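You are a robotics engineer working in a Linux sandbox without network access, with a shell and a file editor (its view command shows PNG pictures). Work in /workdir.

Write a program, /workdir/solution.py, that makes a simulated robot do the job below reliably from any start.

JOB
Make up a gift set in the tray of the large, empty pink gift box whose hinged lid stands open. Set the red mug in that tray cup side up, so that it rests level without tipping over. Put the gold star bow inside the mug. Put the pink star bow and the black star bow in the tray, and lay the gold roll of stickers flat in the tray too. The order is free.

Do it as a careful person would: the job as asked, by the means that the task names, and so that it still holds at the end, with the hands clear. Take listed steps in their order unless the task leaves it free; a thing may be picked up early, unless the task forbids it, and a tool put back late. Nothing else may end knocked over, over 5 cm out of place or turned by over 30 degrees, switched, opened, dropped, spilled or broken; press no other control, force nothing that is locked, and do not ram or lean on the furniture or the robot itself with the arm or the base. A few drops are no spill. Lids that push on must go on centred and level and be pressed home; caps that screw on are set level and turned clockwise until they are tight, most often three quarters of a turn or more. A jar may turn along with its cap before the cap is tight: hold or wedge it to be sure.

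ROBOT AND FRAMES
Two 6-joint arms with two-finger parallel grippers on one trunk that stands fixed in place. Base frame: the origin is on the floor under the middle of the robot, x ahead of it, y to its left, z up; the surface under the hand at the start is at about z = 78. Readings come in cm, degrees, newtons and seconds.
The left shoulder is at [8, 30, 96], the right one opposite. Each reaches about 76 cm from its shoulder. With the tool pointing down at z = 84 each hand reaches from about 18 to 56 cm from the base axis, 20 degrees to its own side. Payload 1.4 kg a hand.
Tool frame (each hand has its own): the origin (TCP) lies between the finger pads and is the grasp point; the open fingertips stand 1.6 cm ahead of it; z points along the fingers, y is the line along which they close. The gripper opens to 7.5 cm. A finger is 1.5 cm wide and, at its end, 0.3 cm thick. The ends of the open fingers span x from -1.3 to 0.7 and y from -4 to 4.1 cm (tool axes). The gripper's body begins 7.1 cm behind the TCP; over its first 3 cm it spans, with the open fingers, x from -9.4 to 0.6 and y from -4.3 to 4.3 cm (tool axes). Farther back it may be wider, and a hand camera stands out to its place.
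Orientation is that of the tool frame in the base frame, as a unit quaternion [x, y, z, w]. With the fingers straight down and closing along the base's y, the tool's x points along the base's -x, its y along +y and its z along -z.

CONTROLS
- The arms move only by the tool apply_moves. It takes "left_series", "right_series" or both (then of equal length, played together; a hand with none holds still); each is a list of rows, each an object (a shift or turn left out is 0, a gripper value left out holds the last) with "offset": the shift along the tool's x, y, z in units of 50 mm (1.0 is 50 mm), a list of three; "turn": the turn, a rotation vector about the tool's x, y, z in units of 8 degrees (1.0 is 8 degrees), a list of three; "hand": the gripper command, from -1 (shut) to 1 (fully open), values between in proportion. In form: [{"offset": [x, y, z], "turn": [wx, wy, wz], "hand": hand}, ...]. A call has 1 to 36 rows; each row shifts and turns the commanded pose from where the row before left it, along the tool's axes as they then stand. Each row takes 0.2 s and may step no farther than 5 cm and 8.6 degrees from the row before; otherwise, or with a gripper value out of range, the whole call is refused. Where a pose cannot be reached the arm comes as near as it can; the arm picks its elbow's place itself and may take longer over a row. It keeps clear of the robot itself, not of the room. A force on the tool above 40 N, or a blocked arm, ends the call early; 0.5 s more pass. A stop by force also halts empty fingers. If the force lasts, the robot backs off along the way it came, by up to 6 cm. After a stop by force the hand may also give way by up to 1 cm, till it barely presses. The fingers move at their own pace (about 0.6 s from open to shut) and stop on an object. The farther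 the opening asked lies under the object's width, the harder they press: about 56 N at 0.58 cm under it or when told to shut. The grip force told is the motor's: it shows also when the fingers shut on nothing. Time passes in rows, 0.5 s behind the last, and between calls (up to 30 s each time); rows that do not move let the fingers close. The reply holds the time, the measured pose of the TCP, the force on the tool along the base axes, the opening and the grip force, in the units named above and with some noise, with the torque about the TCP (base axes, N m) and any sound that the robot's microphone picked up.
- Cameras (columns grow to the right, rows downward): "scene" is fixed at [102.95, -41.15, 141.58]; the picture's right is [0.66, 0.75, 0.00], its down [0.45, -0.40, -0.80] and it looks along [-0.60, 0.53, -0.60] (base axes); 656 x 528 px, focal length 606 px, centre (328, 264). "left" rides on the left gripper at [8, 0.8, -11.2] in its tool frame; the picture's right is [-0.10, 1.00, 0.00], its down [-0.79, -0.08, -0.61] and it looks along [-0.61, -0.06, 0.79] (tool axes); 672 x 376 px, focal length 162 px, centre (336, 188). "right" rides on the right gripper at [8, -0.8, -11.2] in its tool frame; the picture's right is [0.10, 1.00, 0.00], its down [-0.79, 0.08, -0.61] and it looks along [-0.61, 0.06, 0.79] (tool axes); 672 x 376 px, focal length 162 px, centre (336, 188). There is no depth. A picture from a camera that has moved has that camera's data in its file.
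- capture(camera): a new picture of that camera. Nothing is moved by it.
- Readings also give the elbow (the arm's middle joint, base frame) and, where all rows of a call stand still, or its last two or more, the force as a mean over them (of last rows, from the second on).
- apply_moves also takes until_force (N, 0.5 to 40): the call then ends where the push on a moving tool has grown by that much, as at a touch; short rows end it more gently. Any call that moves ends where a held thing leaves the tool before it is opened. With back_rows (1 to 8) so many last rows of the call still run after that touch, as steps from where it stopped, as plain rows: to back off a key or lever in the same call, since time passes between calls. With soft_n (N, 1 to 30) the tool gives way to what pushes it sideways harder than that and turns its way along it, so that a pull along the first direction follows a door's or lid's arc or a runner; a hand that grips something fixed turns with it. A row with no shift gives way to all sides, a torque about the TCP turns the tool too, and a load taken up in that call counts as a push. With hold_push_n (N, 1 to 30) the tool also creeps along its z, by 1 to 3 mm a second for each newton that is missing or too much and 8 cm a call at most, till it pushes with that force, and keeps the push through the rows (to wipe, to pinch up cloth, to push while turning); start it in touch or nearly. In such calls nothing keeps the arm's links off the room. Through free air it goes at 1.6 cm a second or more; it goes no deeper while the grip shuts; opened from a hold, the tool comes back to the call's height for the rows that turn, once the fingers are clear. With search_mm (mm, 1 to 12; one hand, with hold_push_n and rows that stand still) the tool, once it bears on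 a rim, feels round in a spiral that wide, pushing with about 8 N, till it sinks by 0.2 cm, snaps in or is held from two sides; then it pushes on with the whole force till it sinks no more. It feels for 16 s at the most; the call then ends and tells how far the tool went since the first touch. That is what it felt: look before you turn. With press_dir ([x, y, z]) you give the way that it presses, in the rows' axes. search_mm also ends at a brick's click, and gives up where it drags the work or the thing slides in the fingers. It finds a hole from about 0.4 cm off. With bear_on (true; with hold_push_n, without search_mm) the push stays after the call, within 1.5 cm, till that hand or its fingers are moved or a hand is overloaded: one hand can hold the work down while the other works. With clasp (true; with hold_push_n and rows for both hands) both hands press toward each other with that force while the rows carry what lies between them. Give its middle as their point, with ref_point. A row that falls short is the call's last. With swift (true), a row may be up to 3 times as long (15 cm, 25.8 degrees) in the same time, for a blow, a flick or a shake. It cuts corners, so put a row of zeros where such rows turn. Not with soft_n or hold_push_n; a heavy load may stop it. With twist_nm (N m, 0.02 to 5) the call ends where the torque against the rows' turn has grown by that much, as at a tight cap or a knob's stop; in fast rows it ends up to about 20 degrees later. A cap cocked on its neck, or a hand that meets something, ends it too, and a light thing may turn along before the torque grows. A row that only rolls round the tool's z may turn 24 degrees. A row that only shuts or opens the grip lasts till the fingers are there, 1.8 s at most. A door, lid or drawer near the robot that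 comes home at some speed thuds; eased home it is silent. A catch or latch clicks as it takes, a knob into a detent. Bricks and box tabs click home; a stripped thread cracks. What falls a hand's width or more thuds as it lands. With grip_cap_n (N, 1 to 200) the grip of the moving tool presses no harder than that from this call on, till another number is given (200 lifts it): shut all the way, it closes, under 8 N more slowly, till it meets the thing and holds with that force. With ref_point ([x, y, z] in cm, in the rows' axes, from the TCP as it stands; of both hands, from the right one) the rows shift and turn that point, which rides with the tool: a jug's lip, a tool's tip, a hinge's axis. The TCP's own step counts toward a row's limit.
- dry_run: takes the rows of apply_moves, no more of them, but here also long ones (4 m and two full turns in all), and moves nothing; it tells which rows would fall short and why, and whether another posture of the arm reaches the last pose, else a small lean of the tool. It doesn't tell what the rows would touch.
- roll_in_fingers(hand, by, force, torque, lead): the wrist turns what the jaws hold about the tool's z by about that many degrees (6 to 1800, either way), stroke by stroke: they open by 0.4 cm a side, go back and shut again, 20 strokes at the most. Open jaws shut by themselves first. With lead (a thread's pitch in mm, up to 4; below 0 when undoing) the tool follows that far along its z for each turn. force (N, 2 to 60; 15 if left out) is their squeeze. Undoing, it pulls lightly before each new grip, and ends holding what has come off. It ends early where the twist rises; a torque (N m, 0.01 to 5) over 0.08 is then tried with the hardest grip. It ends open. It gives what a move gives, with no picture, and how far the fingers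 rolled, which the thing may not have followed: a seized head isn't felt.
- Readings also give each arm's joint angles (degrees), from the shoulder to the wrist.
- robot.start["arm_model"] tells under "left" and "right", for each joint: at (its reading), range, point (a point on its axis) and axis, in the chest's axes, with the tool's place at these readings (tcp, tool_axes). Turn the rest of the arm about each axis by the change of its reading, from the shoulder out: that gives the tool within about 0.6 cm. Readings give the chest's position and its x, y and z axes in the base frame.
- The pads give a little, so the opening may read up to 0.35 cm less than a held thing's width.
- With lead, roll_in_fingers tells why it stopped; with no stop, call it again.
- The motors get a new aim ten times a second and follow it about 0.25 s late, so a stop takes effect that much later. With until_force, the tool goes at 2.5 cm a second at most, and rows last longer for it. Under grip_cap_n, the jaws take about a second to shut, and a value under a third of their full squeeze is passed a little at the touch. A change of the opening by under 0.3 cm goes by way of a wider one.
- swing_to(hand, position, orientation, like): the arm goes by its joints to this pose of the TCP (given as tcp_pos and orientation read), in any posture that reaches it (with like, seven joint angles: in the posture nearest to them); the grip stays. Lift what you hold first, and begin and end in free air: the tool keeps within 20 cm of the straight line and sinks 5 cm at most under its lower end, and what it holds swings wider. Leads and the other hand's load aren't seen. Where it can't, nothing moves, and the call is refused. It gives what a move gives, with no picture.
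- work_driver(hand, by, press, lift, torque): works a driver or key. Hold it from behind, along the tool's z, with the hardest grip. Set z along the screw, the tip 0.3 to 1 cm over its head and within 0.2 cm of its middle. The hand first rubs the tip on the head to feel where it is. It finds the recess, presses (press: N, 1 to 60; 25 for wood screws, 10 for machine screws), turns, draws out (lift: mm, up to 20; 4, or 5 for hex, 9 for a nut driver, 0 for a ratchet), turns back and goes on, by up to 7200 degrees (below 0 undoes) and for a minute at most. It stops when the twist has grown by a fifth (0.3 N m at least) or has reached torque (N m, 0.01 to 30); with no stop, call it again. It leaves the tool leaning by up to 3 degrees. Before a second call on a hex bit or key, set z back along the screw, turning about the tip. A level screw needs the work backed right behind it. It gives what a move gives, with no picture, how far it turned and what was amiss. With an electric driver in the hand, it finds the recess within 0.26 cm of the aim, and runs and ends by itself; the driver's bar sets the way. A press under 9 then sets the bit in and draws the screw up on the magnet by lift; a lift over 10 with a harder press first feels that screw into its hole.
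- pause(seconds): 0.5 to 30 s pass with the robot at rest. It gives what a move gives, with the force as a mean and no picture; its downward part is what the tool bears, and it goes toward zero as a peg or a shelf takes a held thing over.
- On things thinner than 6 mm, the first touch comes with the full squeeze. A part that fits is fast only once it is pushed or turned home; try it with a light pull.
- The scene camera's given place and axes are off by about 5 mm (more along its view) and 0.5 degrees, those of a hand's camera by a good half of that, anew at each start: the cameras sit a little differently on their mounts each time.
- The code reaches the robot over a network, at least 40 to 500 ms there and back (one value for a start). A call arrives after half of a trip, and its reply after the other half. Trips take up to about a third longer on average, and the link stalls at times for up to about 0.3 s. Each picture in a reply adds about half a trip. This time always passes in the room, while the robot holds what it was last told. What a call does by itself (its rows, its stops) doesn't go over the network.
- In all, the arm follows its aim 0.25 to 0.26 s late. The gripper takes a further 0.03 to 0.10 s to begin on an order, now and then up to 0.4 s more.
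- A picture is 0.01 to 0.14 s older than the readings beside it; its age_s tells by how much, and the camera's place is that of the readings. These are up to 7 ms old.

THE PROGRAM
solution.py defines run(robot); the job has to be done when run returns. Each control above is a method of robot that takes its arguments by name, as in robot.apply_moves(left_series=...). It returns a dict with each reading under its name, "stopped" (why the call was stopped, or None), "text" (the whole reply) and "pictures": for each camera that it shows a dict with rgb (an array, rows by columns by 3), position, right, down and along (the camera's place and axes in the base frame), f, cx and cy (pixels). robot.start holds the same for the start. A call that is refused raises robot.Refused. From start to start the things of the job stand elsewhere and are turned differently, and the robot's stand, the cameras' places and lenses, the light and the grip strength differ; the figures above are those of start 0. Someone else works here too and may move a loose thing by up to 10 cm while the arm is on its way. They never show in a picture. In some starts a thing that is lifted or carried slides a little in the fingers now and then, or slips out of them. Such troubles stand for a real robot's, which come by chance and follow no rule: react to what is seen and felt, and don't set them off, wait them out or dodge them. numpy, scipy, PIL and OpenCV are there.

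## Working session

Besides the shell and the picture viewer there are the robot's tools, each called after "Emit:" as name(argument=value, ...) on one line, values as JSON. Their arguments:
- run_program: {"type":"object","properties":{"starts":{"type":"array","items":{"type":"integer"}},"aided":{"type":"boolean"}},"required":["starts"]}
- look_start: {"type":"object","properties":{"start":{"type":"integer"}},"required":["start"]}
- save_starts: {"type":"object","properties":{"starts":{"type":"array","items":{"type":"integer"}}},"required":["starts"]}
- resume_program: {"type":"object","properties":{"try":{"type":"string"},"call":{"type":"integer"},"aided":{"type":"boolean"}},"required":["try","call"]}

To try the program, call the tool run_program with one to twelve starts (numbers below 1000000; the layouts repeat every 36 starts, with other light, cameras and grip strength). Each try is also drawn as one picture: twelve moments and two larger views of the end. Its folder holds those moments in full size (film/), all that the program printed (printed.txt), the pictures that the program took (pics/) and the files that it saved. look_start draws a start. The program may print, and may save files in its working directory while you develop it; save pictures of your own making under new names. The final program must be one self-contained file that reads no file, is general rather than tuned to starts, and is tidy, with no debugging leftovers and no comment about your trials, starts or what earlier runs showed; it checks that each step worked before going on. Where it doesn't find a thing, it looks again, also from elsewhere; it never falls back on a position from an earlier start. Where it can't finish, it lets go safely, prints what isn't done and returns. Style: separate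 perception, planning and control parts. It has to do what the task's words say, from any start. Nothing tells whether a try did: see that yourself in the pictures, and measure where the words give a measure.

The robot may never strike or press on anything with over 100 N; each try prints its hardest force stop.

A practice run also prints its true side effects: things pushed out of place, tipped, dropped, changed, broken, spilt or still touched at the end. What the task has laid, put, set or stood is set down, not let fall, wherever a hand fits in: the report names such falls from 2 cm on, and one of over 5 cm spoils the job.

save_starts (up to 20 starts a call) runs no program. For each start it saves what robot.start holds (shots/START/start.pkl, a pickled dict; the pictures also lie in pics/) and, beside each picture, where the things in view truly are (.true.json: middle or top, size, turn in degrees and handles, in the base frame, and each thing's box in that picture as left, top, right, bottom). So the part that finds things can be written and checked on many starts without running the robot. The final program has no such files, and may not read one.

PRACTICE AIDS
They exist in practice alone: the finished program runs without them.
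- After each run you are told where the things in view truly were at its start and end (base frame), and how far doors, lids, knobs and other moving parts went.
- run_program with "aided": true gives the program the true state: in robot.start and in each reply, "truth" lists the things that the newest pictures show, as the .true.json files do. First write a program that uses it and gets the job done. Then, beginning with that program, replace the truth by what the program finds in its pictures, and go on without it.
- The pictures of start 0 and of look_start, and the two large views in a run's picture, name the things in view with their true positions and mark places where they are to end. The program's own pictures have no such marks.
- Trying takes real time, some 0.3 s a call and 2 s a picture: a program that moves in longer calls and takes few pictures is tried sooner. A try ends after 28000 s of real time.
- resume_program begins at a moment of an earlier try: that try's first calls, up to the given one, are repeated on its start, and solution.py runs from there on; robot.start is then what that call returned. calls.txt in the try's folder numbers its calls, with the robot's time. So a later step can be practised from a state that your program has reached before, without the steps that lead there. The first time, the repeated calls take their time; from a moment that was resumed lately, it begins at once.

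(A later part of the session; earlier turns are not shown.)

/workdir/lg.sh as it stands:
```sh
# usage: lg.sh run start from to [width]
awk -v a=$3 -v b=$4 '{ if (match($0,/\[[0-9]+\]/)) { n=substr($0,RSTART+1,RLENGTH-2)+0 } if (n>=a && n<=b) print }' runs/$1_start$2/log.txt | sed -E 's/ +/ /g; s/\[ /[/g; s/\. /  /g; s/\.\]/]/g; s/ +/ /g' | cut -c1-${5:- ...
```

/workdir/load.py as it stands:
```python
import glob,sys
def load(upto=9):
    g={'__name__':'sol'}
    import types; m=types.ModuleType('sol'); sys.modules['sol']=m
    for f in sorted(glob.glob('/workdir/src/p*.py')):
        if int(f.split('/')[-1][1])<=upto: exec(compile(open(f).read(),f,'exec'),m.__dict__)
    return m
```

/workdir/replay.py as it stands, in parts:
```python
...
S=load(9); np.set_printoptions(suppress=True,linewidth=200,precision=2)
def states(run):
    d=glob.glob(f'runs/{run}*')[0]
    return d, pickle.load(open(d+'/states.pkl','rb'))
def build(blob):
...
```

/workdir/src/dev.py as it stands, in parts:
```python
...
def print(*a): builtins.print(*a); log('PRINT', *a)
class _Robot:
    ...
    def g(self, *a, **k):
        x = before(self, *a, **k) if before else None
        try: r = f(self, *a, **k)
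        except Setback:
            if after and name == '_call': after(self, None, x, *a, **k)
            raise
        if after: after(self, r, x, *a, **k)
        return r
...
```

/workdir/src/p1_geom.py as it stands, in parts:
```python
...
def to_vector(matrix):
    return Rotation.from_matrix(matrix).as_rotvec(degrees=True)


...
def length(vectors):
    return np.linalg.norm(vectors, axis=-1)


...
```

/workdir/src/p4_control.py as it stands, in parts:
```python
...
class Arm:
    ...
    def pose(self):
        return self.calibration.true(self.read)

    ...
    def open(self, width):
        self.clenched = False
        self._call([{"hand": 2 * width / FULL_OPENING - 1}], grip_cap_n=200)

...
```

View /workdir/runs/034_start309/film.png

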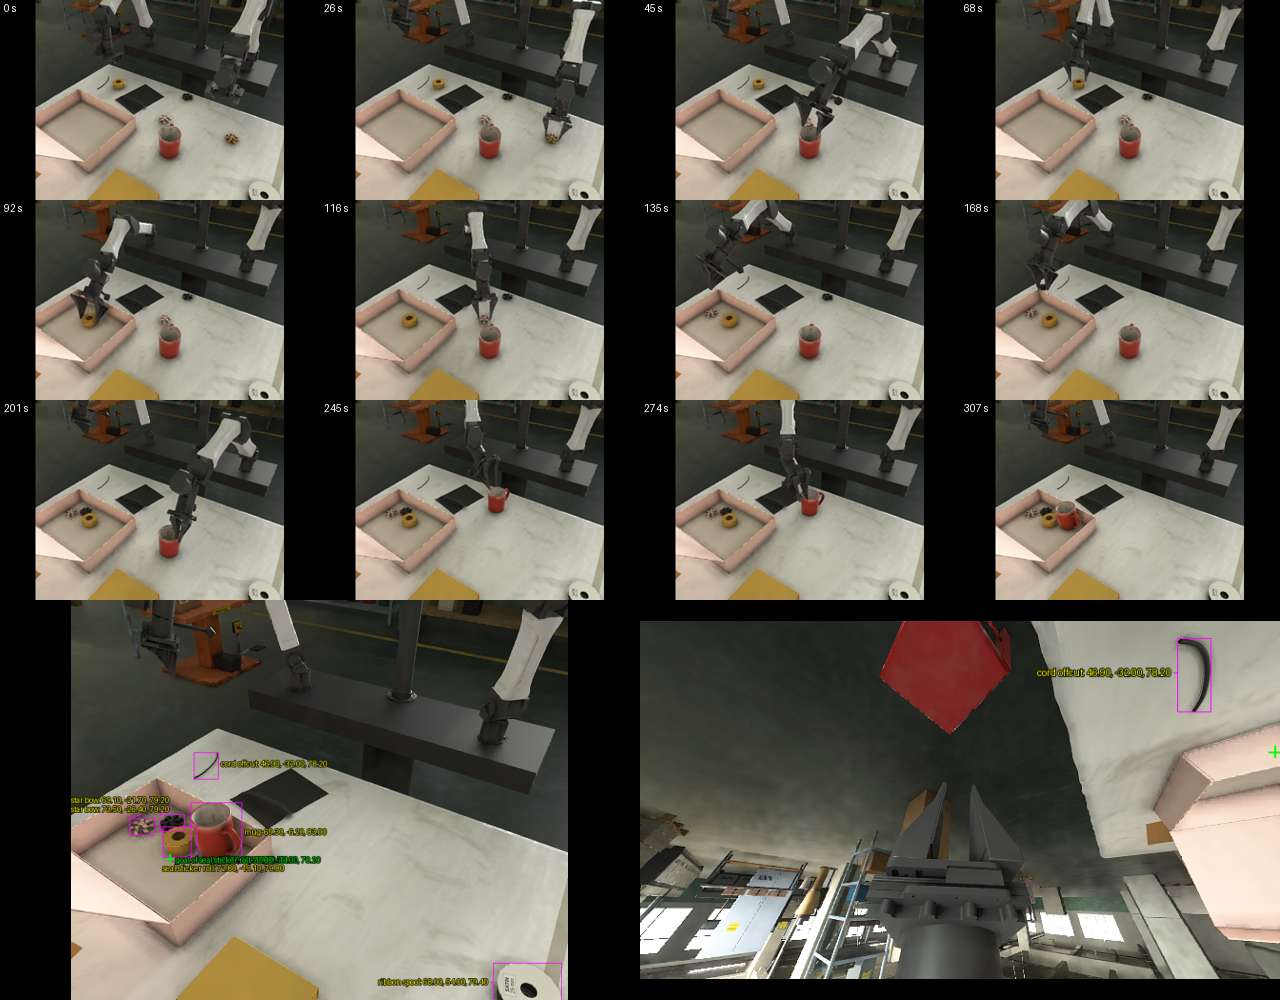

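```bash
cd /workdir && ./lg.sh 034 309 138 238 200 | sed -e 's/ star\[[^]]*\]$//' | cut -c1-190
```

```text
 [138] t184.6 r rows 20 at [31.31 -55.42 96.99] [-45 20 -0] lag [-0.14 0.03 -0.01] [-0.1 -0.6 0.8 -0.6 -0.1 -0.2] F [-2 4 -2] w 5.98 g 0.0 
PICK red mug left [12 45 0] rim 1 -> table [39 9 78] cost 7.6
 [140] t186.5 l rows 1 at [31.44 55.46 97.1 ] [45 20 0] lag [-0.02 0.01 0.1 ] [-0 -0.1 -0.1 0.1 0.2 0.2] F [1 -0 0] w 3.18 g 0.1 
 [141] t190.3 l rows 15 at [66.43 24.54 91.8 ] [12 45 -0] lag [-0.24 0.07 0.3 ] [0.1 -0.9 0.9 -0 -0.2 -0.2] F [-13 3 -2] w 3.18 g 0.1 
LOOK [143] left True twist [-0.7 -1.6 2.2] shift [0.27 0.63 0 ] | red mu[68.2 21 ] gold r[73.8 -14.3] pink s[73.5 -26.1] black [70 -21.2] h3
 truth mug[67.7 21 82.7] star[73.9 -26 79.2] star[69.5 -21.3 79.2] seal[73.2 -14.7 79.8]
 [144] t192.9 l rows 1 at [66.88 24.73 90.88] [12 46 -1] lag [0.1 0.21 1 ] [0.3 -1.3 0.7 -0.5 -0.6 -0.3] F [-4 1 2] w 3.18 g 0.1 
LOOK [145] left True twist [-0.7 -1.7 2.3] shift [0.32 0.65 0.02] | red mu[68.1 21 ] gold r[73.8 -14.3] pink s[73.5 -26.1] black [70 -21.2] h3
 truth mug[67.7 21 82.7]<tool [5.9 -3.7 5.6]> star[73.9 -26 79.2] star[69.5 -21.3 79.2] seal[73.2 -14.7 79.8]
 [146] t194.6 l rows 1 at [66.73 24.32 90.19] [11 45 -0] lag [0.12 0.06 0.93] [0.2 -1.1 0.5 -0.5 -0.5 -0.3] F [-6 2 2] w 3.18 g 0.1 
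 [147] t195.4 l rows 1 at [66.74 24.37 90.03] [11 45 -0] lag [0.11 -0.04 0.97] [0.1 -1.2 0.5 -0.5 -0.4 -0.3] F [-0 1 1] w 3.18 g 0.1 
 settled 2 err [0.02 0.1 -0.12] rot 0.6
 [148] t196.2 l rows 1 at [66.69 24.41 88.95] [11 45 -0] lag [0.06 -0.07 0.89] [0 -1.3 0.8 -0.6 -0.4 -0.3] F [2 -0 2] w 3.18 g 0.0 
 [149] t197.0 l rows 1 at [66.76 24.42 87.97] [11 45 -0] lag [0.13 -0.06 0.91] [0.1 -1.1 0.4 -0.4 -0.4 -0.2] F [-5 1 3] w 3.18 g 0.1 
 [150] t197.9 l rows 1 at [66.71 24.4 86.67] [11 45 0] lag [0.08 -0.08 0.61] [-0.1 -0.7 0.2 -0.1 -0.1 -0.2] F [-12 2 -0] w 3.18 g 0.0 
 [151] t198.7 l rows 1 at [66.75 24.45 86.19] [11 45 0] lag [0.12 -0.03 0.69] [-0 -0.5 -0.4 0.4 -0 -0.2] F [-5 1 1] w 3.18 g 0.0 
 lowered 4 err [0.01 0.02 -0.08] rot 0.5
 [152] t199.7 l rows 1 at [66.87 24.34 86.28] [12 45 -0] lag [0.24 -0.14 0.78] [0 -0.5 -0.5 0.2 -0.5 -0.1] F [-0 0 2] w 0.81 g 51.8 
 [153] t200.5 l rows 1 at [66.88 24.34 86.28] [12 45 -0] lag [0.25 -0.14 0.78] [0 -0.5 -0.5 0.2 -0.5 -0.1] F [-0 -1 1] w 0.81 g 52.0 
 [154] t202.6 l rows 7 at [66.53 24.55 89.78] [11 44 1] lag [-0.35 0.21 -0.3 ] [0.1 0.4 -0.8 1.7 0.2 -0.4] F [4 -1 -5] w 0.8 g 51.9 
 [155] t203.6 l rows 2 at [66.36 24.62 93.5 ] [11 44 2] lag [-0.42 0.1 -0.5 ] [-0.1 0.7 -0.8 1.8 0.3 -0.4] F [-11 3 -7] w 0.8 g 51.9 
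SET table [39 9 78]
LOOK [156] left True twist [-0.3 -1.7 2.2] shift [0.23 0.6 -0.3 ] grip [5.92 -3.7 5.44] up [0.14 0.01 0.99] | gold r[73.8 -14.3] pink s[73.5 -26.1] black [70 -21.2] h3
 truth mug[66.9 21.2 89.8]tilt2<tool [2.5 -3.5 2.3]> star[73.9 -26 79.2] star[69.5 -21.3 79.2] seal[73.2 -14.7 79.8]
 [157] t209.1 l rows 20 at [41.62 11.99 91.62] [-51 50 -0] lag [0.05 0.27 0.12] [-0.1 -0.1 -0.9 1.8 1.2 0.4] F [5 -1 -4] w 0.8 g 52.0 
LOOK [159] left True twist [-0.4 -1.1 1.8] shift [0.29 0.3 -0.07] grip [6.56 -3.7 3.21] up [0.19 -0.25 0.95] | gold r[73.8 -14.3] pink s[73.5 -26.1] black [70 -21.2] h3
 truth mug[38.9 9.6 88.2]tilt7<tool [2.8 -3.6 2.2]> star[73.9 -26 79.2] star[69.5 -21.3 79.2] seal[73.2 -14.7 79.8]
 [160] t212.3 l rows 4 at [41.8 11.73 91.89] [-52 68 -0] lag [0.24 0 0.39] [-0.2 -0.5 -1 1.6 0.7 0.2] F [0 -0 -1] w 0.8 g 51.3 
LOOK [162] left True twist [-0.1 -1.5 1.3] shift [0.21 0.18 0.15] grip [6.56 -3.7 3.21] up [0 -0.01 1 ] | gold r[73.8 -14.3] pink s[73.5 -26.1] black [70 -21.2] h3
 truth mug[39.5 8.5 88.1]tilt25<tool [3.3 -3.7 2.5]> star[73.9 -26 79.2] star[69.5 -21.3 79.2] seal[73.2 -14.7 79.8]
 [163] t214.9 l rows 2 at [41.75 11.61 87.54] [-52 68 0] lag [0.18 -0.12 0.26] [-0.4 -0.6 -0.8 1.8 0.8 0 ] F [-1 0 -2] w 0.8 g 52.2 
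 settled 0 err [-0.18 0.12 -0.26] rot 0.6
 [164] t215.7 l rows 1 at [41.76 11.69 86.87] [-53 69 1] lag [0.31 -0.11 0.6 ] [-0.2 -1.1 -0.9 1.8 0.4 0 ] F [-0 -0 2] w 0.8 g 51.7 
 [165] t216.6 l rows 1 at [42.2 11.37 86.84] [-55 71 3] lag [0.87 -0.43 1.58] [-0.3 -1.4 -1 -0.5 0.3 0.7] F [-0 0 4] w 0.8 g 52.3 
 [166] t217.3 l rows 1 at [42.3 11.31 86.82] [-57 72 5] lag [1.38 -0.72 2.59] [-0.2 -2.1 -1.5 -1.3 -0.3 1.2] F [-0 -0 5] w 0.8 g 51.9 
 lowered 3 err [-0.73 0.42 -1.54] rot 4.1
PRINT Setback: the red mug met something on its way down
RECOVER ['red mug'] set()
 [167] t219.0 l rows 5 at [42.11 11.39 93.39] [-54 71 2] lag [-0.19 0.08 -0.61] [-0.1 0.4 0.1 0.8 0.4 0.2] F [-4 2 -5] w 0.8 g 52.0 
SET table None
LOOK [168] left True twist [-0.1 -1.3 1.5] shift [0.21 0.3 0.17] grip [6.56 -3.7 3.21] up [-0.04 0.03 1 ] | gold r[73.8 -14.3] pink s[73.5 -26.1] black [70 -21.2] h3
 truth mug[40.2 8.3 89.3]tilt28<tool [3.4 -3.7 2.5]> star[73.9 -26 79.2] star[69.5 -21.3 79.2] seal[73.2 -14.7 79.8]
 [169] t221.4 l rows 4 at [43.05 15.82 91.16] [-28 67 2] lag [-0.07 0.24 -0.34] [-0 -0.1 -0.9 2.8 0.6 -0.8] F [2 -0 -1] w 0.8 g 52.0 
LOOK [171] left True twist [-0.3 -1.5 1.3] shift [0.51 0.28 0.15] grip [6.56 -3.7 3.21] up [0.02 -0.03 1 ] | gold r[73.8 -14.3] pink s[73.5 -26.1] black [70 -21.2] h3
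 truth mug[42.6 12.3 87 ]tilt24<tool [3.3 -3.6 2.4]> star[73.9 -26 79.2] star[69.5 -21.3 79.2] seal[73.2 -14.7 79.8]
 [172] t224.1 l rows 2 at [42.96 15.74 87.14] [-28 67 2] lag [-0.15 0.16 -0.14] [-0.1 -1.2 -0.9 4 0.5 -0.7] F [-0 1 2] w 0.8 g 52.2 
 settled 0 err [0.15 -0.16 0.14] rot 2.0
 [173] t224.9 l rows 1 at [43.57 15.49 86.94] [-28 69 2] lag [0.37 0.02 0.65] [-0.1 -1.6 -1.2 2.9 0.5 -0.6] F [-2 2 2] w 0.8 g 51.8 
 [174] t225.7 l rows 1 at [43.88 15.28 86.87] [-29 71 2] lag [0.97 -0.24 1.6 ] [-0.1 -1.6 -1.3 0.5 0.5 -0.4] F [-0 2 5] w 0.8 g 52.2 
 [175] t226.5 l rows 1 at [43.92 15.18 86.78] [-29 73 3] lag [1.5 -0.53 2.54] [-0.1 -2.2 -1.6 -0.8 0.2 -0.3] F [2 0 4] w 0.8 g 51.6 
 lowered 3 err [-0.81 0.4 -1.5 ] rot 4.3
 [176] t227.5 l rows 2 at [43 15.56 86.84] [-27 70 1] lag [0.58 -0.15 0.66] [-0.1 0.2 -0.5 -1.4 0.5 -0.1] F [3 -1 -3] w 0.8 g 51.9 
 [177] t228.6 l rows 1 at [42.74 15.65 86.5 ] [-28 69 1] lag [0.32 -0.06 0.32] [0.1 0.2 -0.2 -0.9 -0 -0.3] F [2 -2 -1] w 2.38 g 0.0 
 [178] t229.8 l rows 3 at [42.5 15.72 88.76] [-28 69 1] lag [-0.24 0.07 -0.18] [-0.1 -0.1 0.6 -0.3 0.2 -0 ] F [-0 0 -3] w 2.38 g 0.1 
 [179] t231.0 l rows 2 at [43.01 15.58 93.6 ] [-27 68 1] lag [-0.1 0 -0.4] [-0.1 0.5 0.3 -0.4 0.2 -0.2] F [-1 2 -4] w 2.38 g 0.1 
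LOOK [180] left True twist [-0.1 -1.7 1.6] shift [0.21 0.37 0.47] | gold r[73.8 -14.3] pink s[73.5 -26.1] black [70 -21.2] red mu[43.8 11.7] h3
 truth mug[44.9 11.1 82.7] star[73.9 -26 79.2] star[69.5 -21.3 79.2] seal[73.2 -14.7 79.8]
LOOK [181] scene None | gold r[73.8 -14.3] pink s[73.5 -26.1] black [70 -21.2] red mu[43.8 11.7] h4
 truth mug[44.9 11.1 82.7] star[73.9 -26 79.2] star[69.5 -21.3 79.2] seal[73.2 -14.7 79.8]
 [182] t237.6 l rows 17 at [31.51 55.3 96.88] [45 20 -0] lag [0.05 -0.15 -0.12] [-0.1 -0.3 0.6 -0.5 -0.3 -0.3] F [-6 -5 -3] w 2.38 g 0.0 
PICK red mug right [68 60 0] rim -1 -> tray [70.1 -6.85 78.3 ] cost 5.2
 [184] t239.5 r rows 1 at [31.41 -55.44 97.14] [-45 20 -0] lag [-0.04 0.01 0.14] [-0.1 -0.5 0.4 -0.3 0 -0.2] F [-2 1 -0] w 3.13 g 0.0 
 [185] t245.1 r rows 23 at [46.87 9.14 91.65] [68 60 -0] lag [-0.1 -0.53 0.15] [-0.3 -1 1 0.3 -0.2 0 ] F [-7 -6 0] w 3.13 g 0.0 
LOOK [187] right True twist [-3.1 -1.8 0.4] shift [-0.01 0.87 1.1 ] | gold r[73.8 -14.3] pink s[73.5 -26.1] black [70 -21.2] red mu[45 11.5] h3
 truth mug[44.9 11.1 82.7] star[73.9 -26 79.2] star[69.5 -21.3 79.2] seal[73.2 -14.7 79.8]
 [188] t247.3 r rows 1 at [47.95 9.7 91.83] [69 60 -1] lag [-0.23 0.22 0.33] [0.4 -0.5 0.2 -0.1 -0.1 0 ] F [-5 -3 0] w 3.13 g 0.1 
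 [189] t248.1 r rows 1 at [48.23 9.71 91.15] [69 60 -1] lag [0.05 0.23 0.85] [0.2 -0.6 -0.7 0.8 -0.2 0 ] F [0 0 3] w 3.13 g 0.0 
LOOK [190] right False twist [-3.1 -1.8 0.4] shift [-0.01 0.87 1.1 ] | gold r[73.8 -14.3] pink s[73.5 -26.1] black [70 -21.2] red mu[45.2 11.2] h3
 truth mug[44.9 11.1 82.7] star[73.9 -26 79.2] star[69.5 -21.3 79.2] seal[73.2 -14.7 79.8]
 [191] t249.6 r rows 1 at [48.34 9.01 90.4 ] [67 60 -0] lag [-0.01 0.18 0.61] [0.2 -0.6 -0 -0 -0.2 -0.1] F [-6 -4 1] w 3.13 g 0.2 
 settled 1 err [-0 0.13 0.1 ] rot 0.7
 [192] t250.4 r rows 1 at [48.34 8.99 89.65] [67 60 -0] lag [-0.01 0.07 0.86] [0.1 -1 -0 0.4 -0.2 -0.1] F [-0 1 3] w 3.13 g 0.0 
 [193] t251.2 r rows 1 at [48.36 9.07 88.57] [67 60 -0] lag [0.02 0.06 0.77] [0.1 -0.8 -0.3 0.9 -0.2 -0.1] F [-2 -1 2] w 3.13 g 0.1 
 [194] t252.1 r rows 1 at [48.41 9.15 87.65] [67 60 -0] lag [0.07 0.14 0.85] [0.1 -0.9 -0.4 0.7 -0.3 -0.2] F [1 1 2] w 3.13 g 0.0 
 lowered 3 err [-0.07 -0.01 -0.11] rot 0.7
 [195] t253.1 r rows 1 at [48.39 9.17 87.63] [68 60 -0] lag [0.05 0.16 0.83] [0.2 -0.9 -0.3 0.5 -0.3 -0.1] F [0 0 2] w 0.66 g 52.0 
 [196] t253.9 r rows 1 at [48.39 9.16 87.63] [68 60 -0] lag [0.05 0.15 0.83] [0.2 -0.9 -0.2 0.5 -0.3 -0.1] F [-0 0 2] w 0.66 g 52.1 
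 [197] t255.7 r rows 6 at [48.31 9.01 90.13] [67 59 1] lag [-0.08 -0.15 -0.46] [0.1 0.4 -0.4 1.2 -0.8 -0.3] F [5 4 -5] w 0.63 g 52.0 
 [198] t256.7 r rows 2 at [48.24 9.15 93.53] [67 59 0] lag [0.06 -0.33 -0.47] [-0.2 0.3 0.1 0.4 -0.3 0 ] F [-2 -1 -6] w 0.63 g 52.5 
SET tray [70.1 -6.85 78.3 ]
LOOK [199] right True twist [-3.2 -2.1 0.7] shift [0.03 0.91 0.69] grip [7.68 3.7 5.19] up [-0 0.01 1 ] | gold r[73.8 -14.3] pink s[73.5 -26.1] black [70 -21.2] h3
 truth mug[45 10.9 88.4]tilt1<tool [4 3.6 2.7]> star[73.9 -26 79.2] star[69.5 -21.3 79.2] seal[73.2 -14.7 79.8]
 [200] t259.7 r rows 29 at [50.44 4.67 103.3 ] [57 63 -3] lag [-19.04 15.22 6.95] [12.6 -31.5 39.3 -10.6 35.8 21.6] F [-6 -3 -2] w 0.0 g 39.9 stopped in row 7 (right hand): the held thing le
PRINT Setback: the right arm was stopped: stopped in row 7 (right hand): the held thing left the tool; the commanded pose is now the measured one
RECOVER ['red mug'] set()
LOOK [201] scene None | gold r[73.8 -14.3] pink s[73.5 -26.1] black [70 -21.2] red mu[48 9.4] h3
 truth mug[48.2 9.5 82.7] star[73.9 -26 79.2] star[69.5 -21.3 79.2] seal[73.2 -14.7 79.8]
PICK red mug right [63 60 0] rim -1 -> tray [70.1 -6.85 78.3 ] cost 5.3
 [202] t262.9 r rows 1 at [50.46 4.77 103.55] [57 63 -3] lag [0.02 0.1 0.25] [0 -0 -0.3 0 0.1 0.1] F [-2 -1 0] w 3.19 g 0.0 
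 [204] t265.7 r rows 5 at [51.29 7.07 92.4 ] [64 60 -1] lag [0.32 -0.01 0.9 ] [-0.1 -0.5 -1.2 1.1 -0.5 -0.1] F [2 0 2] w 3.19 g 0.1 
LOOK [206] right True twist [-3.3 -1.6 0.4] shift [-0.25 0.88 1.04] | gold r[73.8 -14.3] pink s[73.5 -26.1] black [70 -21.2] red mu[48.2 9.9] h3
 truth mug[48.2 9.5 82.7] star[73.9 -26 79.2] star[69.5 -21.3 79.2] seal[73.2 -14.7 79.8]
 [207] t268.1 r rows 1 at [51.09 7.34 90.35] [63 60 0] lag [-0.11 -0.25 0.18] [-0.1 -0.6 0.4 0.4 -0.2 -0.2] F [-5 -4 -0] w 3.19 g 0.0 
LOOK [208] right True twist [-3.7 -2.2 0.5] shift [0.25 1.1 0.65] | gold r[73.8 -14.3] pink s[73.5 -26.1] black [70 -21.2] red mu[48.7 10.1] h3
 truth mug[48.2 9.5 82.7]<tool [6.3 3.9 3.8]> star[73.9 -26 79.2] star[69.5 -21.3 79.2] seal[73.2 -14.7 79.8]
 [209] t269.8 r rows 1 at [51.64 7.71 89.78] [63 60 -1] lag [-0.17 -0.3 0.16] [-0.2 -0.8 0.9 0 -0.1 -0.2] F [-4 -3 1] w 3.19 g 0.0 
 [210] t270.6 r rows 1 at [51.73 7.88 89.79] [63 60 -1] lag [-0.13 -0.28 0.16] [-0.1 -0.7 0.8 -0 -0.1 -0.3] F [-4 -3 0] w 3.19 g 0.0 
 settled 2 err [-0.02 -0 -0 ] rot 0.8
 [211] t271.4 r rows 1 at [52.03 8.07 89.49] [64 61 -2] lag [0.17 -0.09 0.86] [-0.1 -1 0.1 0 -0.2 -0.3] F [-0 -0 2] w 3.19 g 0.0 
 [212] t272.2 r rows 1 at [51.81 7.93 88.39] [64 61 -2] lag [0.14 -0.12 0.77] [-0.1 -0.9 0.2 -0 -0.2 -0.2] F [2 -0 2] w 3.19 g 0.0 
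 [213] t273.1 r rows 1 at [51.83 7.93 87.32] [64 61 -2] lag [0.23 -0.12 0.7 ] [-0.2 -0.7 -0 0.1 -0.1 -0.2] F [-6 -4 1] w 3.19 g 0.0 
 [214] t273.9 r rows 1 at [51.8 7.98 86.84] [64 60 -1] lag [0.28 -0.08 0.72] [-0.2 -0.6 -0.5 0.6 -0.2 -0.2] F [-0 0 2] w 3.19 g 0.2 
 lowered 4 err [-0.09 -0.1 -0.02] rot 0.9
 [215] t274.9 r rows 1 at [51.79 8.02 86.88] [64 61 -1] lag [0.27 -0.04 0.76] [-0.2 -0.6 -0.4 0.3 0.2 -0.2] F [-1 -0 2] w 0.74 g 52.0 
 [216] t275.7 r rows 1 at [51.79 8.02 86.88] [64 61 -1] lag [0.27 -0.04 0.76] [-0.2 -0.6 -0.4 0.3 0.2 -0.2] F [-0 -0 2] w 0.73 g 52.3 
 [217] t277.6 r rows 6 at [51.49 7.81 89.34] [62 59 1] lag [-0.3 -0.21 -0.5 ] [0.1 0 0.3 0.9 -0.7 -0.2] F [-2 -1 -5] w 0.71 g 52.3 
 [218] t278.6 r rows 2 at [51.11 7.45 93.62] [62 59 1] lag [-0.09 -0.15 -0.38] [0 0.3 -0.4 1.1 -0.5 -0.2] F [-0 0 -6] w 0.71 g 51.6 
SET tray [70.1 -6.85 78.3 ]
LOOK [219] right True twist [-3.3 -1.9 0.7] shift [-0.01 1 0.7 ] grip [7.74 3.7 5.02] up [0.02 0.03 1 ] | gold r[73.8 -14.3] pink s[73.5 -26.1] black [70 -21.2] h3
 truth mug[47.6 8.9 89.2]tilt1<tool [4 3.5 2.2]> star[73.9 -26 79.2] star[69.5 -21.3 79.2] seal[73.2 -14.7 79.8]
 [220] t285.4 r rows 26 at [68.85 -10.67 98.36] [3 61 -2] lag [-0.68 -0.12 2.04] [0.2 -2.1 -0.6 2.7 0.1 1.2] F [-0 1 0] w 0.55 g 52.0 
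LOOK [222] right True twist [-3.7 -1.7 0.5] shift [-0.62 1.21 1.16] grip [7.71 3.7 6.79] up [-0.16 0.01 0.99] | gold r[73.8 -14.3] pink s[73.5 -26.1] black [70 -21.2] h3
 truth mug[69.2 -7.3 93.6]tilt6<tool [4.1 3.3 3.4]> star[73.9 -26 79.2] star[69.5 -21.3 79.2] seal[73.2 -14.7 79.8]
 [223] t288.4 r rows 3 at [68.22 -10.57 92.52] [3 58 -3] lag [-0.44 -0.02 1.68] [0.3 -1.8 -0.4 2.3 -0.4 1.2] F [-1 0 -1] w 0.54 g 52.5 
 [224] t289.3 r rows 1 at [68.43 -10.74 90.81] [2 56 -3] lag [-0.53 -0.17 1.1 ] [0.2 -1.5 0 2.2 -0.4 0.8] F [-17 -6 -4] w 0.54 g 52.3 
 [225] t290.1 r rows 1 at [68.73 -10.58 90.87] [2 57 -2] lag [-0.4 -0.19 1.13] [0.1 -1.2 -0.7 2.5 -0.4 0.8] F [-11 -4 -3] w 0.54 g 51.9 
 settled 2 err [-0.07 0.03 -0.03] rot 1.5
 [226] t290.9 r rows 1 at [68.9 -10.41 90.62] [2 57 -2] lag [-0.23 -0.02 1.88] [0.2 -1.5 -1.4 2.8 -0.4 0.8] F [8 4 -0] w 0.54 g 52.1 
 [227] t291.8 r rows 1 at [68.69 -10.58 89.34] [2 57 -2] lag [-0.31 -0.1 1.61] [0.1 -1.4 -1.2 3 -0.3 0.8] F [-0 0 -0] w 0.54 g 51.7 
 [228] t292.6 r rows 1 at [68.71 -10.58 89.06] [2 57 -2] lag [-0.29 -0.1 1.82] [0.2 -1.6 -1.2 3.1 -0.5 0.7] F [1 0 -0] w 0.54 g 52.3 
 [229] t293.4 r rows 1 at [68.72 -10.59 88.93] [2 57 -2] lag [-0.28 -0.11 1.91] [0.1 -1.8 -0.9 2.9 -0.3 0.8] F [-0 0 -1] w 0.54 g 52.5 
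 lowered 4 err [-0.06 0.04 -0.09] rot 1.4
 [230] t295.0 r rows 5 at [68.64 -10.62 88.31] [2 56 -2] lag [-0.36 -0.14 -0.02] [0.1 -0.4 0.4 0.9 -0.3 0.4] F [-3 -1 -0] w 0.54 g 51.5 
 [231] t296.0 r rows 1 at [68.79 -10.57 88.46] [1 57 -2] lag [-0.21 -0.09 0.13] [0.1 -0.4 0.3 0.5 -0.2 0.4] F [-2 -0 -0] w 2.46 g 0.0 
 [232] t297.2 r rows 3 at [68.53 -10.66 90.07] [2 56 -2] lag [-0.26 -0.09 -1.52] [0 0.7 1.3 -0.8 -0.1 -0.2] F [2 0 -2] w 2.46 g 0.2 
 [233] t298.6 r rows 4 at [67.66 -10.84 98.83] [1 56 -2] lag [-1 -0.29 -1.31] [0.1 -6.5 14.7 -6.6 -0.1 0.2] F [-4 -2 -2] w 2.46 g 0.0 
LOOK [234] right True twist [-5.6 -2 0.5] shift [-0.32 1.36 2.36] | gold r[73.8 -14.3] pink s[73.5 -26.1] black [70 -21.2] red mu[70 -7.1] h3
 truth mug[69.5 -7.7 83 ] star[73.9 -26 79.2] star[69.5 -21.3 79.2] seal[73.2 -14.7 79.8]
LOOK [235] scene None | gold r[73.8 -14.3] pink s[73.5 -26.1] black [70 -21.2] red mu[70 -7.1] h3
 truth mug[69.5 -7.7 83 ] star[73.9 -26 79.2] star[69.5 -21.3 79.2] seal[73.2 -14.7 79.8]
INSPECT [] set()
LOOK_INTO_MUG [] set()
 [236] t306.0 r rows 25 at [31.45 -55.41 97.24] [-45 20 -0] lag [-0.01 0.05 0.24] [0.1 -0.5 0.1 -0 -0.2 -0.2] F [-1 1 0] w 2.46 g 0.0 
LOOK [238] scene None | gold r[73.8 -14.3] pink s[73.5 -26.1] black [70 -21.2] red mu[70 -7.1] h2
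 truth mug[69.5 -7.7 83 ] star[73.9 -26 79.2] star[69.5 -21.3 79.2] seal[73.2 -14.7 79.8]
PRINT The gift set is made up.
cpu 48.499730851
```

```bash
cd /workdir && grep -n "def held_pose" -A62 src/p2b_things.py; cat ov.py; cat t_held.py | head -60
```

```text
204:def held_pose(view, name, tool, held):
205-    """Where a held thing now sits in the tool frame; it is masked in the view afterwards.
206-
207-    The mug can slide and swing between the pads, which shows best at its foot.
208-    """
209-    foot = fit_cylinder(view, name, tool @ held, (5.0, 5.0, 0.01, 0.8, 0.8, 0.6)) if name == MUG else None
210-    if foot is not None:
211-        foot = np.where([True, False, True], tool.inward(foot), held.p)
212-        if length(foot - held.p) > 0.7:
213-            swing = bearing((foot - GRIP_POINT)[::-2]) - bearing((held.p - GRIP_POINT)[::-2])
214-            held = Pose(foot, turn(1, swing) @ held.R)
215-    view.paint(view.blocked, (tool @ held).outward(body_points(name)), 6)
216-    return held
217-
218-
219-def handle_evidence(view, mug):
220-    """For each direction of RIM in the mug's own frame, how much the picture speaks for a handle there."""
221-    body = np.zeros_like(view.blocked)
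222-    view.paint(body, mug.outward(body_points(MUG)), 2)
223-    pixels = view.project(mug.outward(handle_points(bearing(RIM)).reshape(-1, 3)))[0].reshape(len(RIM), -1, 2)
224-    red = view.sample(cv2.dilate(view.member[MUG], np.ones((2, 2))), pixels)
225-    return ((2 * red - 1) * view.clear(pixels) * (view.sample(body, pixels) < 0.1)).sum(1)
226-
227-
228-def gold_in_mug(view, mug):
229-    """Whether gold ribbon lies on the mug's dark floor (None if the picture cannot tell)."""
230-    points = mug.outward(np.vstack([at_height(radius * RIM[::3], 2.2) for radius in (0.8, 1.5, 2.2)]))
231-    sight = view.eye.p - points
232-    mouth = points + sight * (KINDS[MUG].height - 2.2) / np.maximum(sight[:, 2:], 0.1)
233-    pixels = view.project(points)[0]
234-    shown = (apart(mouth, mug.p) < KINDS[MUG].radius - 1.0) & view.clear(pixels)
235-    if shown.mean() < 0.25:
236-        return None
237-    gold = view.sample(ramp(view.yellowness, 0.25, 0.45) * view.ruffled, pixels[shown]).mean()
238-    if gold < 0.05 and np.median(view.sample(view.light, pixels[shown])) < 0.35:
239-        return False
240-    return True if gold > 0.3 else None
# ov.py run n[,n...] : hand picture with the believed things drawn in
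from replay import *
import cv2
from mont import mont
run=sys.argv[1]; fs=[]
for n in map(int,sys.argv[2].split(',')):
    d,e,(W,A,g)=at(run,n); side=e[1]; pic=picture(d,n,side); k=2
    v=S.View(pic)
    if side!='scene': v.eye=A[side].pose@A[side].calibration.mount
    im=cv2.resize(pic['rgb'],None,fx=k,fy=k,interpolation=cv2.INTER_CUBIC)
    def dots(P,c):
        px,ok=v.project(P)
        for p in px[ok]: cv2.circle(im,tuple(np.rint((p+.5)*k-.5).astype(int).tolist()),1,c,-1)
    T=dict(W.things)
    if g and side!='scene' and W.held: T[W.held]=A[side].pose@g
    for name,p in T.items():
        K=S.KINDS[name]
        for z in (0,K.height): dots(p.outward(S.at_height(K.radius*S.RIM[::2],z)),(0,255,0))
    if W.box is not None: dots(W.box.outward(S.BOX_EDGES[::2]),(0,128,255))
    if len(sys.argv)>3:
        x0,y0,x1,y1=map(int,sys.argv[3].split(',')); im=im[y0*k:y1*k,x0*k:x1*k]
    Image.fromarray(im).save(f'v/o{n}.png'); fs.append(f'v/o{n}.png')
mont(fs,'v/a.png',2,1.0 if len(sys.argv)>3 else 0.6)
from replay import *
import sys
for run in sys.argv[1:]:
    d,st=states(run); first=None; cnt=0
    for e in st:
        n,side,b,a,T=e
        W,A,g=build(b)
        if W.held!=S.MUG or g is None: first=None; continue
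        if side=='scene': continue
        if first is None: first=g
        cnt+=1
        if cnt%3: continue
        W2,A2,g2=build(a); arm=A2[side]; 
        v=S.View(picture(d,n,side)); v.eye=arm.pose@arm.calibration.mount; v.block_gripper(arm.pose,arm.opening,2)
        pose=arm.pose@first
        own=S.body_points(S.MUG); pts=pose.outward(own); col=own[:,2]<9.5-1.4
        out=f"{n} tilt {S.tool_angles(arm.pose.R)[1]:.0f}"
        for piv,sig in ((pose.p,(4,4,.01,.7,.7,.5)),(arm.pose.p,(4,4,.01,.3,.3,.3))):
            def outline(m):
                bd,nn=S.hull_outline(v,S.moved(pts,piv,m),col); return pts[bd],nn
            f=S.fit_outline(v,v.tone[S.MUG],outline,piv,sig,0.5)
            p=f.place(pose)
            out+=f" | sh {f.share:.2f} n{f.count} rot {f.motion[:2].round(1)} foot {(p.p-pose.p).round(1)} t {np.degrees(np.arccos(p.R[2,2])):.1f}"
        t=[t for t in T if t['name']=='mug']
        print(out,'| nominal',f"{np.degrees(np.arccos(pose.R[2,2])):.1f}",'true',t and t[0].get('tilt'))
```

```bash
cd /workdir && ls runs/034_start309/pics | sed -n 1,200p | grep -E "15[5-9]|16[0-9]|17[01]"; cat replay.py
```

```text
160_right.json
160_right.png
161_scene.json
161_scene.png
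168_left.json
168_left.png
170_left.json
170_left.png
import pickle, sys, numpy as np, json, glob
from load import load
from PIL import Image
S=load(9); np.set_printoptions(suppress=True,linewidth=200,precision=2)
def states(run):
    d=glob.glob(f'runs/{run}*')[0]
    return d, pickle.load(open(d+'/states.pkl','rb'))
def build(blob):
    s=pickle.loads(blob); W=S.World(); P=lambda d: S.Pose(d['p'],d['R'])
    W.box=s['box'] and P(s['box']); W.things={k:P(v) for k,v in s['things'].items()}; W.handle=s['handle']; W.held=s['held']; W.bow_let_go=s['bow_let_go']; W.bow_seen_in_mug=s['bow_seen']
    if s.get('clutter') is not None: W.clutter=s['clutter'].astype(np.float32)/255
    else: W.clutter[:]=0
    A={}
    for side,a in s['arms'].items():
        arm=S.Arm.__new__(S.Arm); arm.side=side; arm.read=P(a['read']); arm.command=arm.read; arm.opening=a['opening']; arm.told_mount=P(a['told'])
        arm.calibration=S.Calibration(side,P(a['mount']),a['twist'],a['shift'],a['known']); arm.mount_fitted=a['fitted']; A[side]=arm
    grip=s['grip'] and P(s['grip'])
    return W,A,grip
def at(run,n,after=True):
    d,st=states(run)
    for e in st:
        if e[0]==n: return d,e,build(e[3] if after else e[2])
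def pic_file(d,n,side):
    st=pickle.load(open(d+'/states.pkl','rb'))
    if n==0: return f'{d}/pics/000_{side}.png'
    k=[e[0] for e in st if e[0]>0].index(n)
    return [f for f in sorted(glob.glob(f'{d}/pics/*.png'),key=lambda f:int(f.split('/')[-1].split('_')[0])) if '/000_' not in f][k]
def picture(d,n,side):
    f=pic_file(d,n,side); c=json.load(open(f[:-4]+'.json'))
    c['rgb']=np.array(Image.open(f).convert('RGB')); return c
```

```bash
cd /workdir && python3 ov.py 034_start309 156,159,162,168 150,0,520,300 && grep -n "def fit_cylinder" -A45 src/p2b_things.py; grep -n "def fit_outline" -A60 src/p2a_perception.py
```

```text
176:def fit_cylinder(view, name, pose, sigma):
177-    """The place of the mug's or the roll's foot at which its outline lies on the picture; or None.
178-
179-    Where the colour runs on beyond the outline, as into the mug's handle, that part counts as hidden.
180-    Unless most of the outline shows, it must be met from two opposite sides.
181-    """
182-    own = body_points(name)
183-    points = pose.outward(own)
184-    coloured = own[:, 2] < KINDS[name].height - (1.4 if name == MUG else -1.0)
185-
186-    def outline(motion):
187-        bounding, normals = hull_outline(view, moved(points, pose.p, motion), coloured)
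188-        return points[bounding], normals
189-
190-    fit = fit_outline(view, view.tone[name], outline, pose.p, sigma, 0.5)
191-    if fit.count < 10:
192-        return None
193-    bounding, normals = outline(fit.motion)
194-    pixels = view.project(fit.apply(bounding))[0]
195-    offsets, found = find_edges(view, view.tone[name], pixels, normals, 2.5, 0.5)
196-    met = found & (np.abs(offsets) < 1.3)
197-    shown = met | (view.clear(pixels) & (view.sample(view.member[name], pixels + 1.5 * normals) < 0.5))
198-    opposed = ((normals[met] @ normals[met].T < -0.7).sum(1) >= 3).sum() >= 6
199-    if met.sum() > (0.55 if opposed else 0.85) * shown.sum() and (opposed or shown.mean() > 0.6):
200-        return fit.apply(pose.p)
201-    return None
202-
203-
204-def held_pose(view, name, tool, held):
205-    """Where a held thing now sits in the tool frame; it is masked in the view afterwards.
206-
207-    The mug can slide and swing between the pads, which shows best at its foot.
208-    """
209-    foot = fit_cylinder(view, name, tool @ held, (5.0, 5.0, 0.01, 0.8, 0.8, 0.6)) if name == MUG else None
210-    if foot is not None:
211-        foot = np.where([True, False, True], tool.inward(foot), held.p)
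212-        if length(foot - held.p) > 0.7:
213-            swing = bearing((foot - GRIP_POINT)[::-2]) - bearing((held.p - GRIP_POINT)[::-2])
214-            held = Pose(foot, turn(1, swing) @ held.R)
215-    view.paint(view.blocked, (tool @ held).outward(body_points(name)), 6)
216-    return held
217-
218-
219-def handle_evidence(view, mug):
220-    """For each direction of RIM in the mug's own frame, how much the picture speaks for a handle there."""
221-    body = np.zeros_like(view.blocked)
211:def fit_outline(view, tone, outline, pivot, sigma, step, search=True):
212-    """Lays a model's outline on the edges in `tone`, which is higher inside by about `step`.
213-
214-    `outline(motion)` gives points of the unmoved model that bound the moved model's picture,
215-    and the outward normals there in the picture. `sigma` tells how large the motion may be.
216-    """
217-    sigma = np.asarray(sigma, float)
218-    fit = Fit(np.asarray(pivot, float), np.zeros(6), spread=sigma)
219-    for reach in ((0, 5, 3, 2.5) if search else (5, 3, 2.5)):
220-        points, normals = outline(fit.motion)
221-        pixels, seen = view.project(fit.apply(points))
222-        seen &= view.clear(pixels)
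223-        if seen.sum() < 10:
224-            return Fit(fit.pivot, np.zeros(6), spread=sigma)
225-        points, normals, pixels = points[seen], normals[seen], pixels[seen]
226-        if reach == 0:
227-            fit.motion = search_outline(view, tone, points, normals, fit.pivot, sigma, step)
228-            continue
229-        offsets, found = find_edges(view, tone, pixels, normals, reach, step)
230-        goal = (pixels * normals).sum(1) + offsets
231-        noise = max(1.0, np.sqrt(found.sum() / 40))
232-        for tolerance in (reach, reach / 2, 1.0, 0.8):
233-            probes = fit.motion + np.vstack([np.zeros(6), 0.01 * np.eye(6)])
234-            across = (view.project(moved(points, fit.pivot, probes))[0] * normals).sum(-1)
235-            slope, miss = (across[1:] - across[0]).T / 0.01, goal - across[0]
236-            weight = found / (1 + (miss / tolerance) ** 2) ** 2 / (0.5 * noise) ** 2
237-            normal = slope.T @ (weight[:, None] * slope) + np.diag(sigma ** -2.0)
238-            fit.motion = fit.motion + np.linalg.solve(normal, slope.T @ (weight * miss) - fit.motion / sigma ** 2)
239-        met = found & (np.abs(miss) < 1.3)
240-        fit.share, fit.count = met.mean(), int(met.sum())
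241-        fit.spread = np.sqrt(np.diag(np.linalg.inv(normal)))
242-    return fit
243-
244-
245-def edge_normals(view, points, tangents):
246-    """Pixels of points on edges, and unit normals to those edges in the picture."""
247-    pixels = view.project(points)[0]
248-    along = view.project(points + 0.05 * tangents)[0] - pixels
249-    return pixels, along[:, ::-1] * [1, -1] / np.maximum(length(along), 1e-9)[:, None]
250-
251-
252-# ---- The box -------------------------------------------------------------------------
253-
254-def slab_edges():
255-    points, tangents = [], []
256-    for frame, half in BOX_SLABS:
257-        for axis in range(3):
258-            if half[axis] > 1:
259-                ticks = [(-h, h) for h in half]
260-                ticks[axis] = np.arange(-half[axis] + 0.5, half[axis], 0.8)
261-                edge = frame.outward(grid(*ticks))
262-                points.append(edge)
263-                tangents.append(np.broadcast_to(frame.R[:, axis], edge.shape))
264-    return np.vstack(points), np.vstack(tangents)
265-
266-
267-BOX_EDGES, BOX_TANGENTS = slab_edges()
268-
269-
270-def box_depth(box, origin, rays):
271-    """How many ray lengths away each ray meets the box's walls or lid (infinite if it does not)."""
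```

View /workdir/v/a.png

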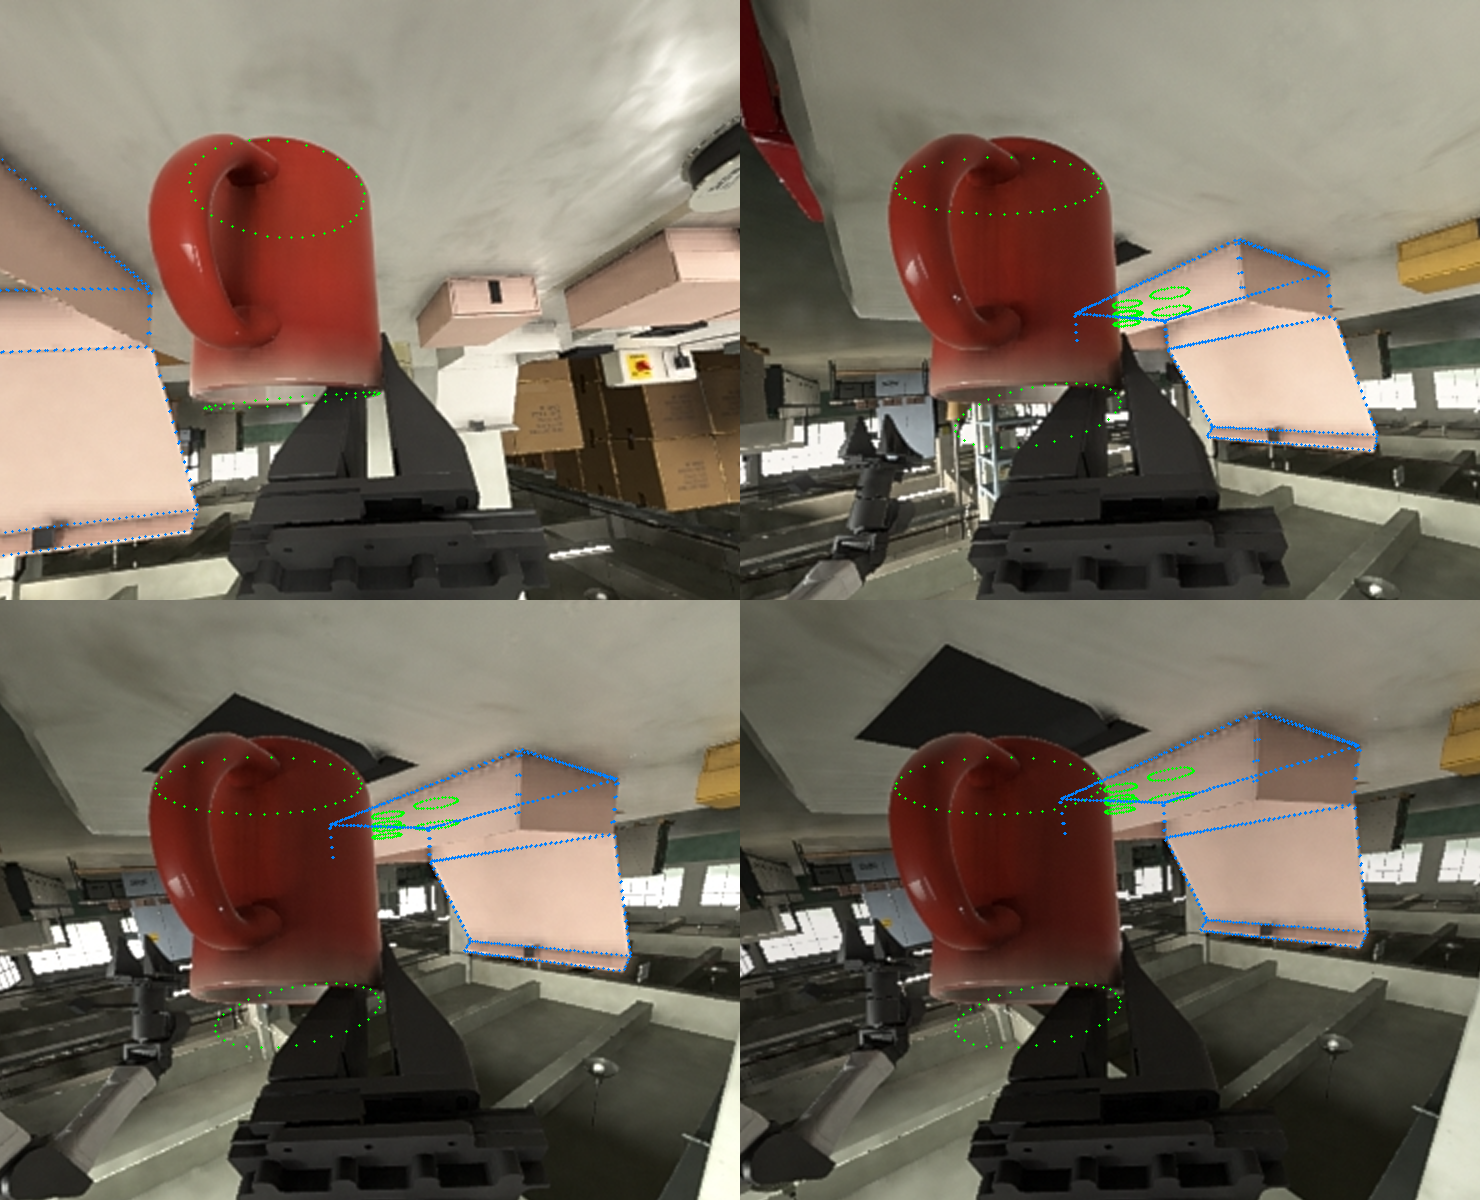

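```bash
cd /workdir && cat > t_held2.py <<'EOF'
from replay import *
import sys, glob
rows=[]
for d in sorted(glob.glob('runs/0[23]*_start*')):
    if d[5:8]<'026': continue
    try: st=pickle.load(open(d+'/states.pkl','rb'))
    except Exception: continue
    first=None
    for e in st:
        n,side,b,a,T=e
        try: W,A,g=build(b); W2,A2,g2=build(a)
        except Exception: break
        if W.held!=S.MUG or g is None: first=None; continue
        if side=='scene' or g2 is None: continue
        arm=A2[side]
        if first is None: first=g; w0=arm.opening; n0=n
        t=[t for t in T if t['name']=='mug']
        if not t: continue
        tt=t[0].get('tilt',0) or 0
        tilt=lambda g: np.degrees(np.arccos(np.clip((arm.pose@g).R[2,2],-1,1)))
        sw=S.to_vector(g2.R@first.R.T)[1]
        rows.append((d[5:],n,arm.opening,w0,tilt(first),tilt(g2),tt,sw,S.length(g2.p-g.p)))
print(len(rows))
for r in rows:
    if r[-1]>0 or abs(r[5]-r[6])>7: print('%s n%d w %.2f w0 %.2f nominal %.0f believed %.0f true %.0f swing %.0f moved %.1f'%r)
EOF
python3 t_held2.py
```

```text
167
028_start146 n153 w 0.70 w0 0.77 nominal 1 believed 6 true 5 swing -5 moved 0.9
028_start188 n128 w 0.60 w0 0.74 nominal 1 believed 10 true 8 swing -11 moved 1.8
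028_start81 n184 w 0.58 w0 0.74 nominal 0 believed 12 true 9 swing -12 moved 2.0
029_start186 n194 w 0.73 w0 0.73 nominal 2 believed 3 true 3 swing -5 moved 0.7
031_start142 n165 w 0.75 w0 0.75 nominal 2 believed 4 true 5 swing -6 moved 0.9
031_start142 n183 w 0.61 w0 0.75 nominal 7 believed 7 true 5 swing -14 moved 1.3
031_start237 n158 w 0.82 w0 0.82 nominal 1 believed 22 true 3 swing 22 moved 3.1
031_start237 n161 w 0.82 w0 0.82 nominal 21 believed 1 true 22 swing 22 moved 0.0
032_start142 n158 w 0.78 w0 0.78 nominal 4 believed 3 true 4 swing -6 moved 0.9
032_start202 n178 w 0.85 w0 0.85 nominal 5 believed 1 true 2 swing -4 moved 1.0
033_start202 n199 w 0.70 w0 0.77 nominal 3 believed 1 true 2 swing -5 moved 0.8
033_start260 n190 w 0.36 w0 0.36 nominal 2 believed 5 true 10 swing 4 moved 2.7
033_start266 n154 w 0.64 w0 0.64 nominal 3 believed 4 true 4 swing -7 moved 1.1
033_start267 n150 w 0.65 w0 0.73 nominal 3 believed 3 true 3 swing -5 moved 0.9
033_start267 n187 w 0.63 w0 0.71 nominal 4 believed 3 true 4 swing -6 moved 1.1
033_start267 n222 w 0.68 w0 0.68 nominal 2 believed 2 true 2 swing -3 moved 0.8
033_start267 n225 w 0.59 w0 0.68 nominal 4 believed 5 true 4 swing -8 moved 0.9
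034_start262 n153 w 0.64 w0 0.72 nominal 2 believed 6 true 5 swing -7 moved 1.1
034_start267 n151 w 0.71 w0 0.71 nominal 2 believed 7 true 6 swing -9 moved 1.4
034_start305 n151 w 0.63 w0 0.63 nominal 3 believed 7 true 6 swing -9 moved 1.4
034_start305 n188 w 0.60 w0 0.66 nominal 3 believed 4 true 3 swing -6 moved 1.2
034_start309 n156 w 0.80 w0 0.80 nominal 2 believed 8 true 2 swing 7 moved 1.2
034_start309 n159 w 0.80 w0 0.80 nominal 6 believed 18 true 7 swing 24 moved 2.3
034_start309 n162 w 0.80 w0 0.80 nominal 23 believed 1 true 25 swing 24 moved 0.0
034_start309 n168 w 0.80 w0 0.80 nominal 27 believed 3 true 28 swing 24 moved 0.0
034_start309 n171 w 0.80 w0 0.80 nominal 22 believed 2 true 24 swing 24 moved 0.0
034_start309 n222 w 0.54 w0 0.71 nominal 1 believed 9 true 6 swing -9 moved 1.8
```

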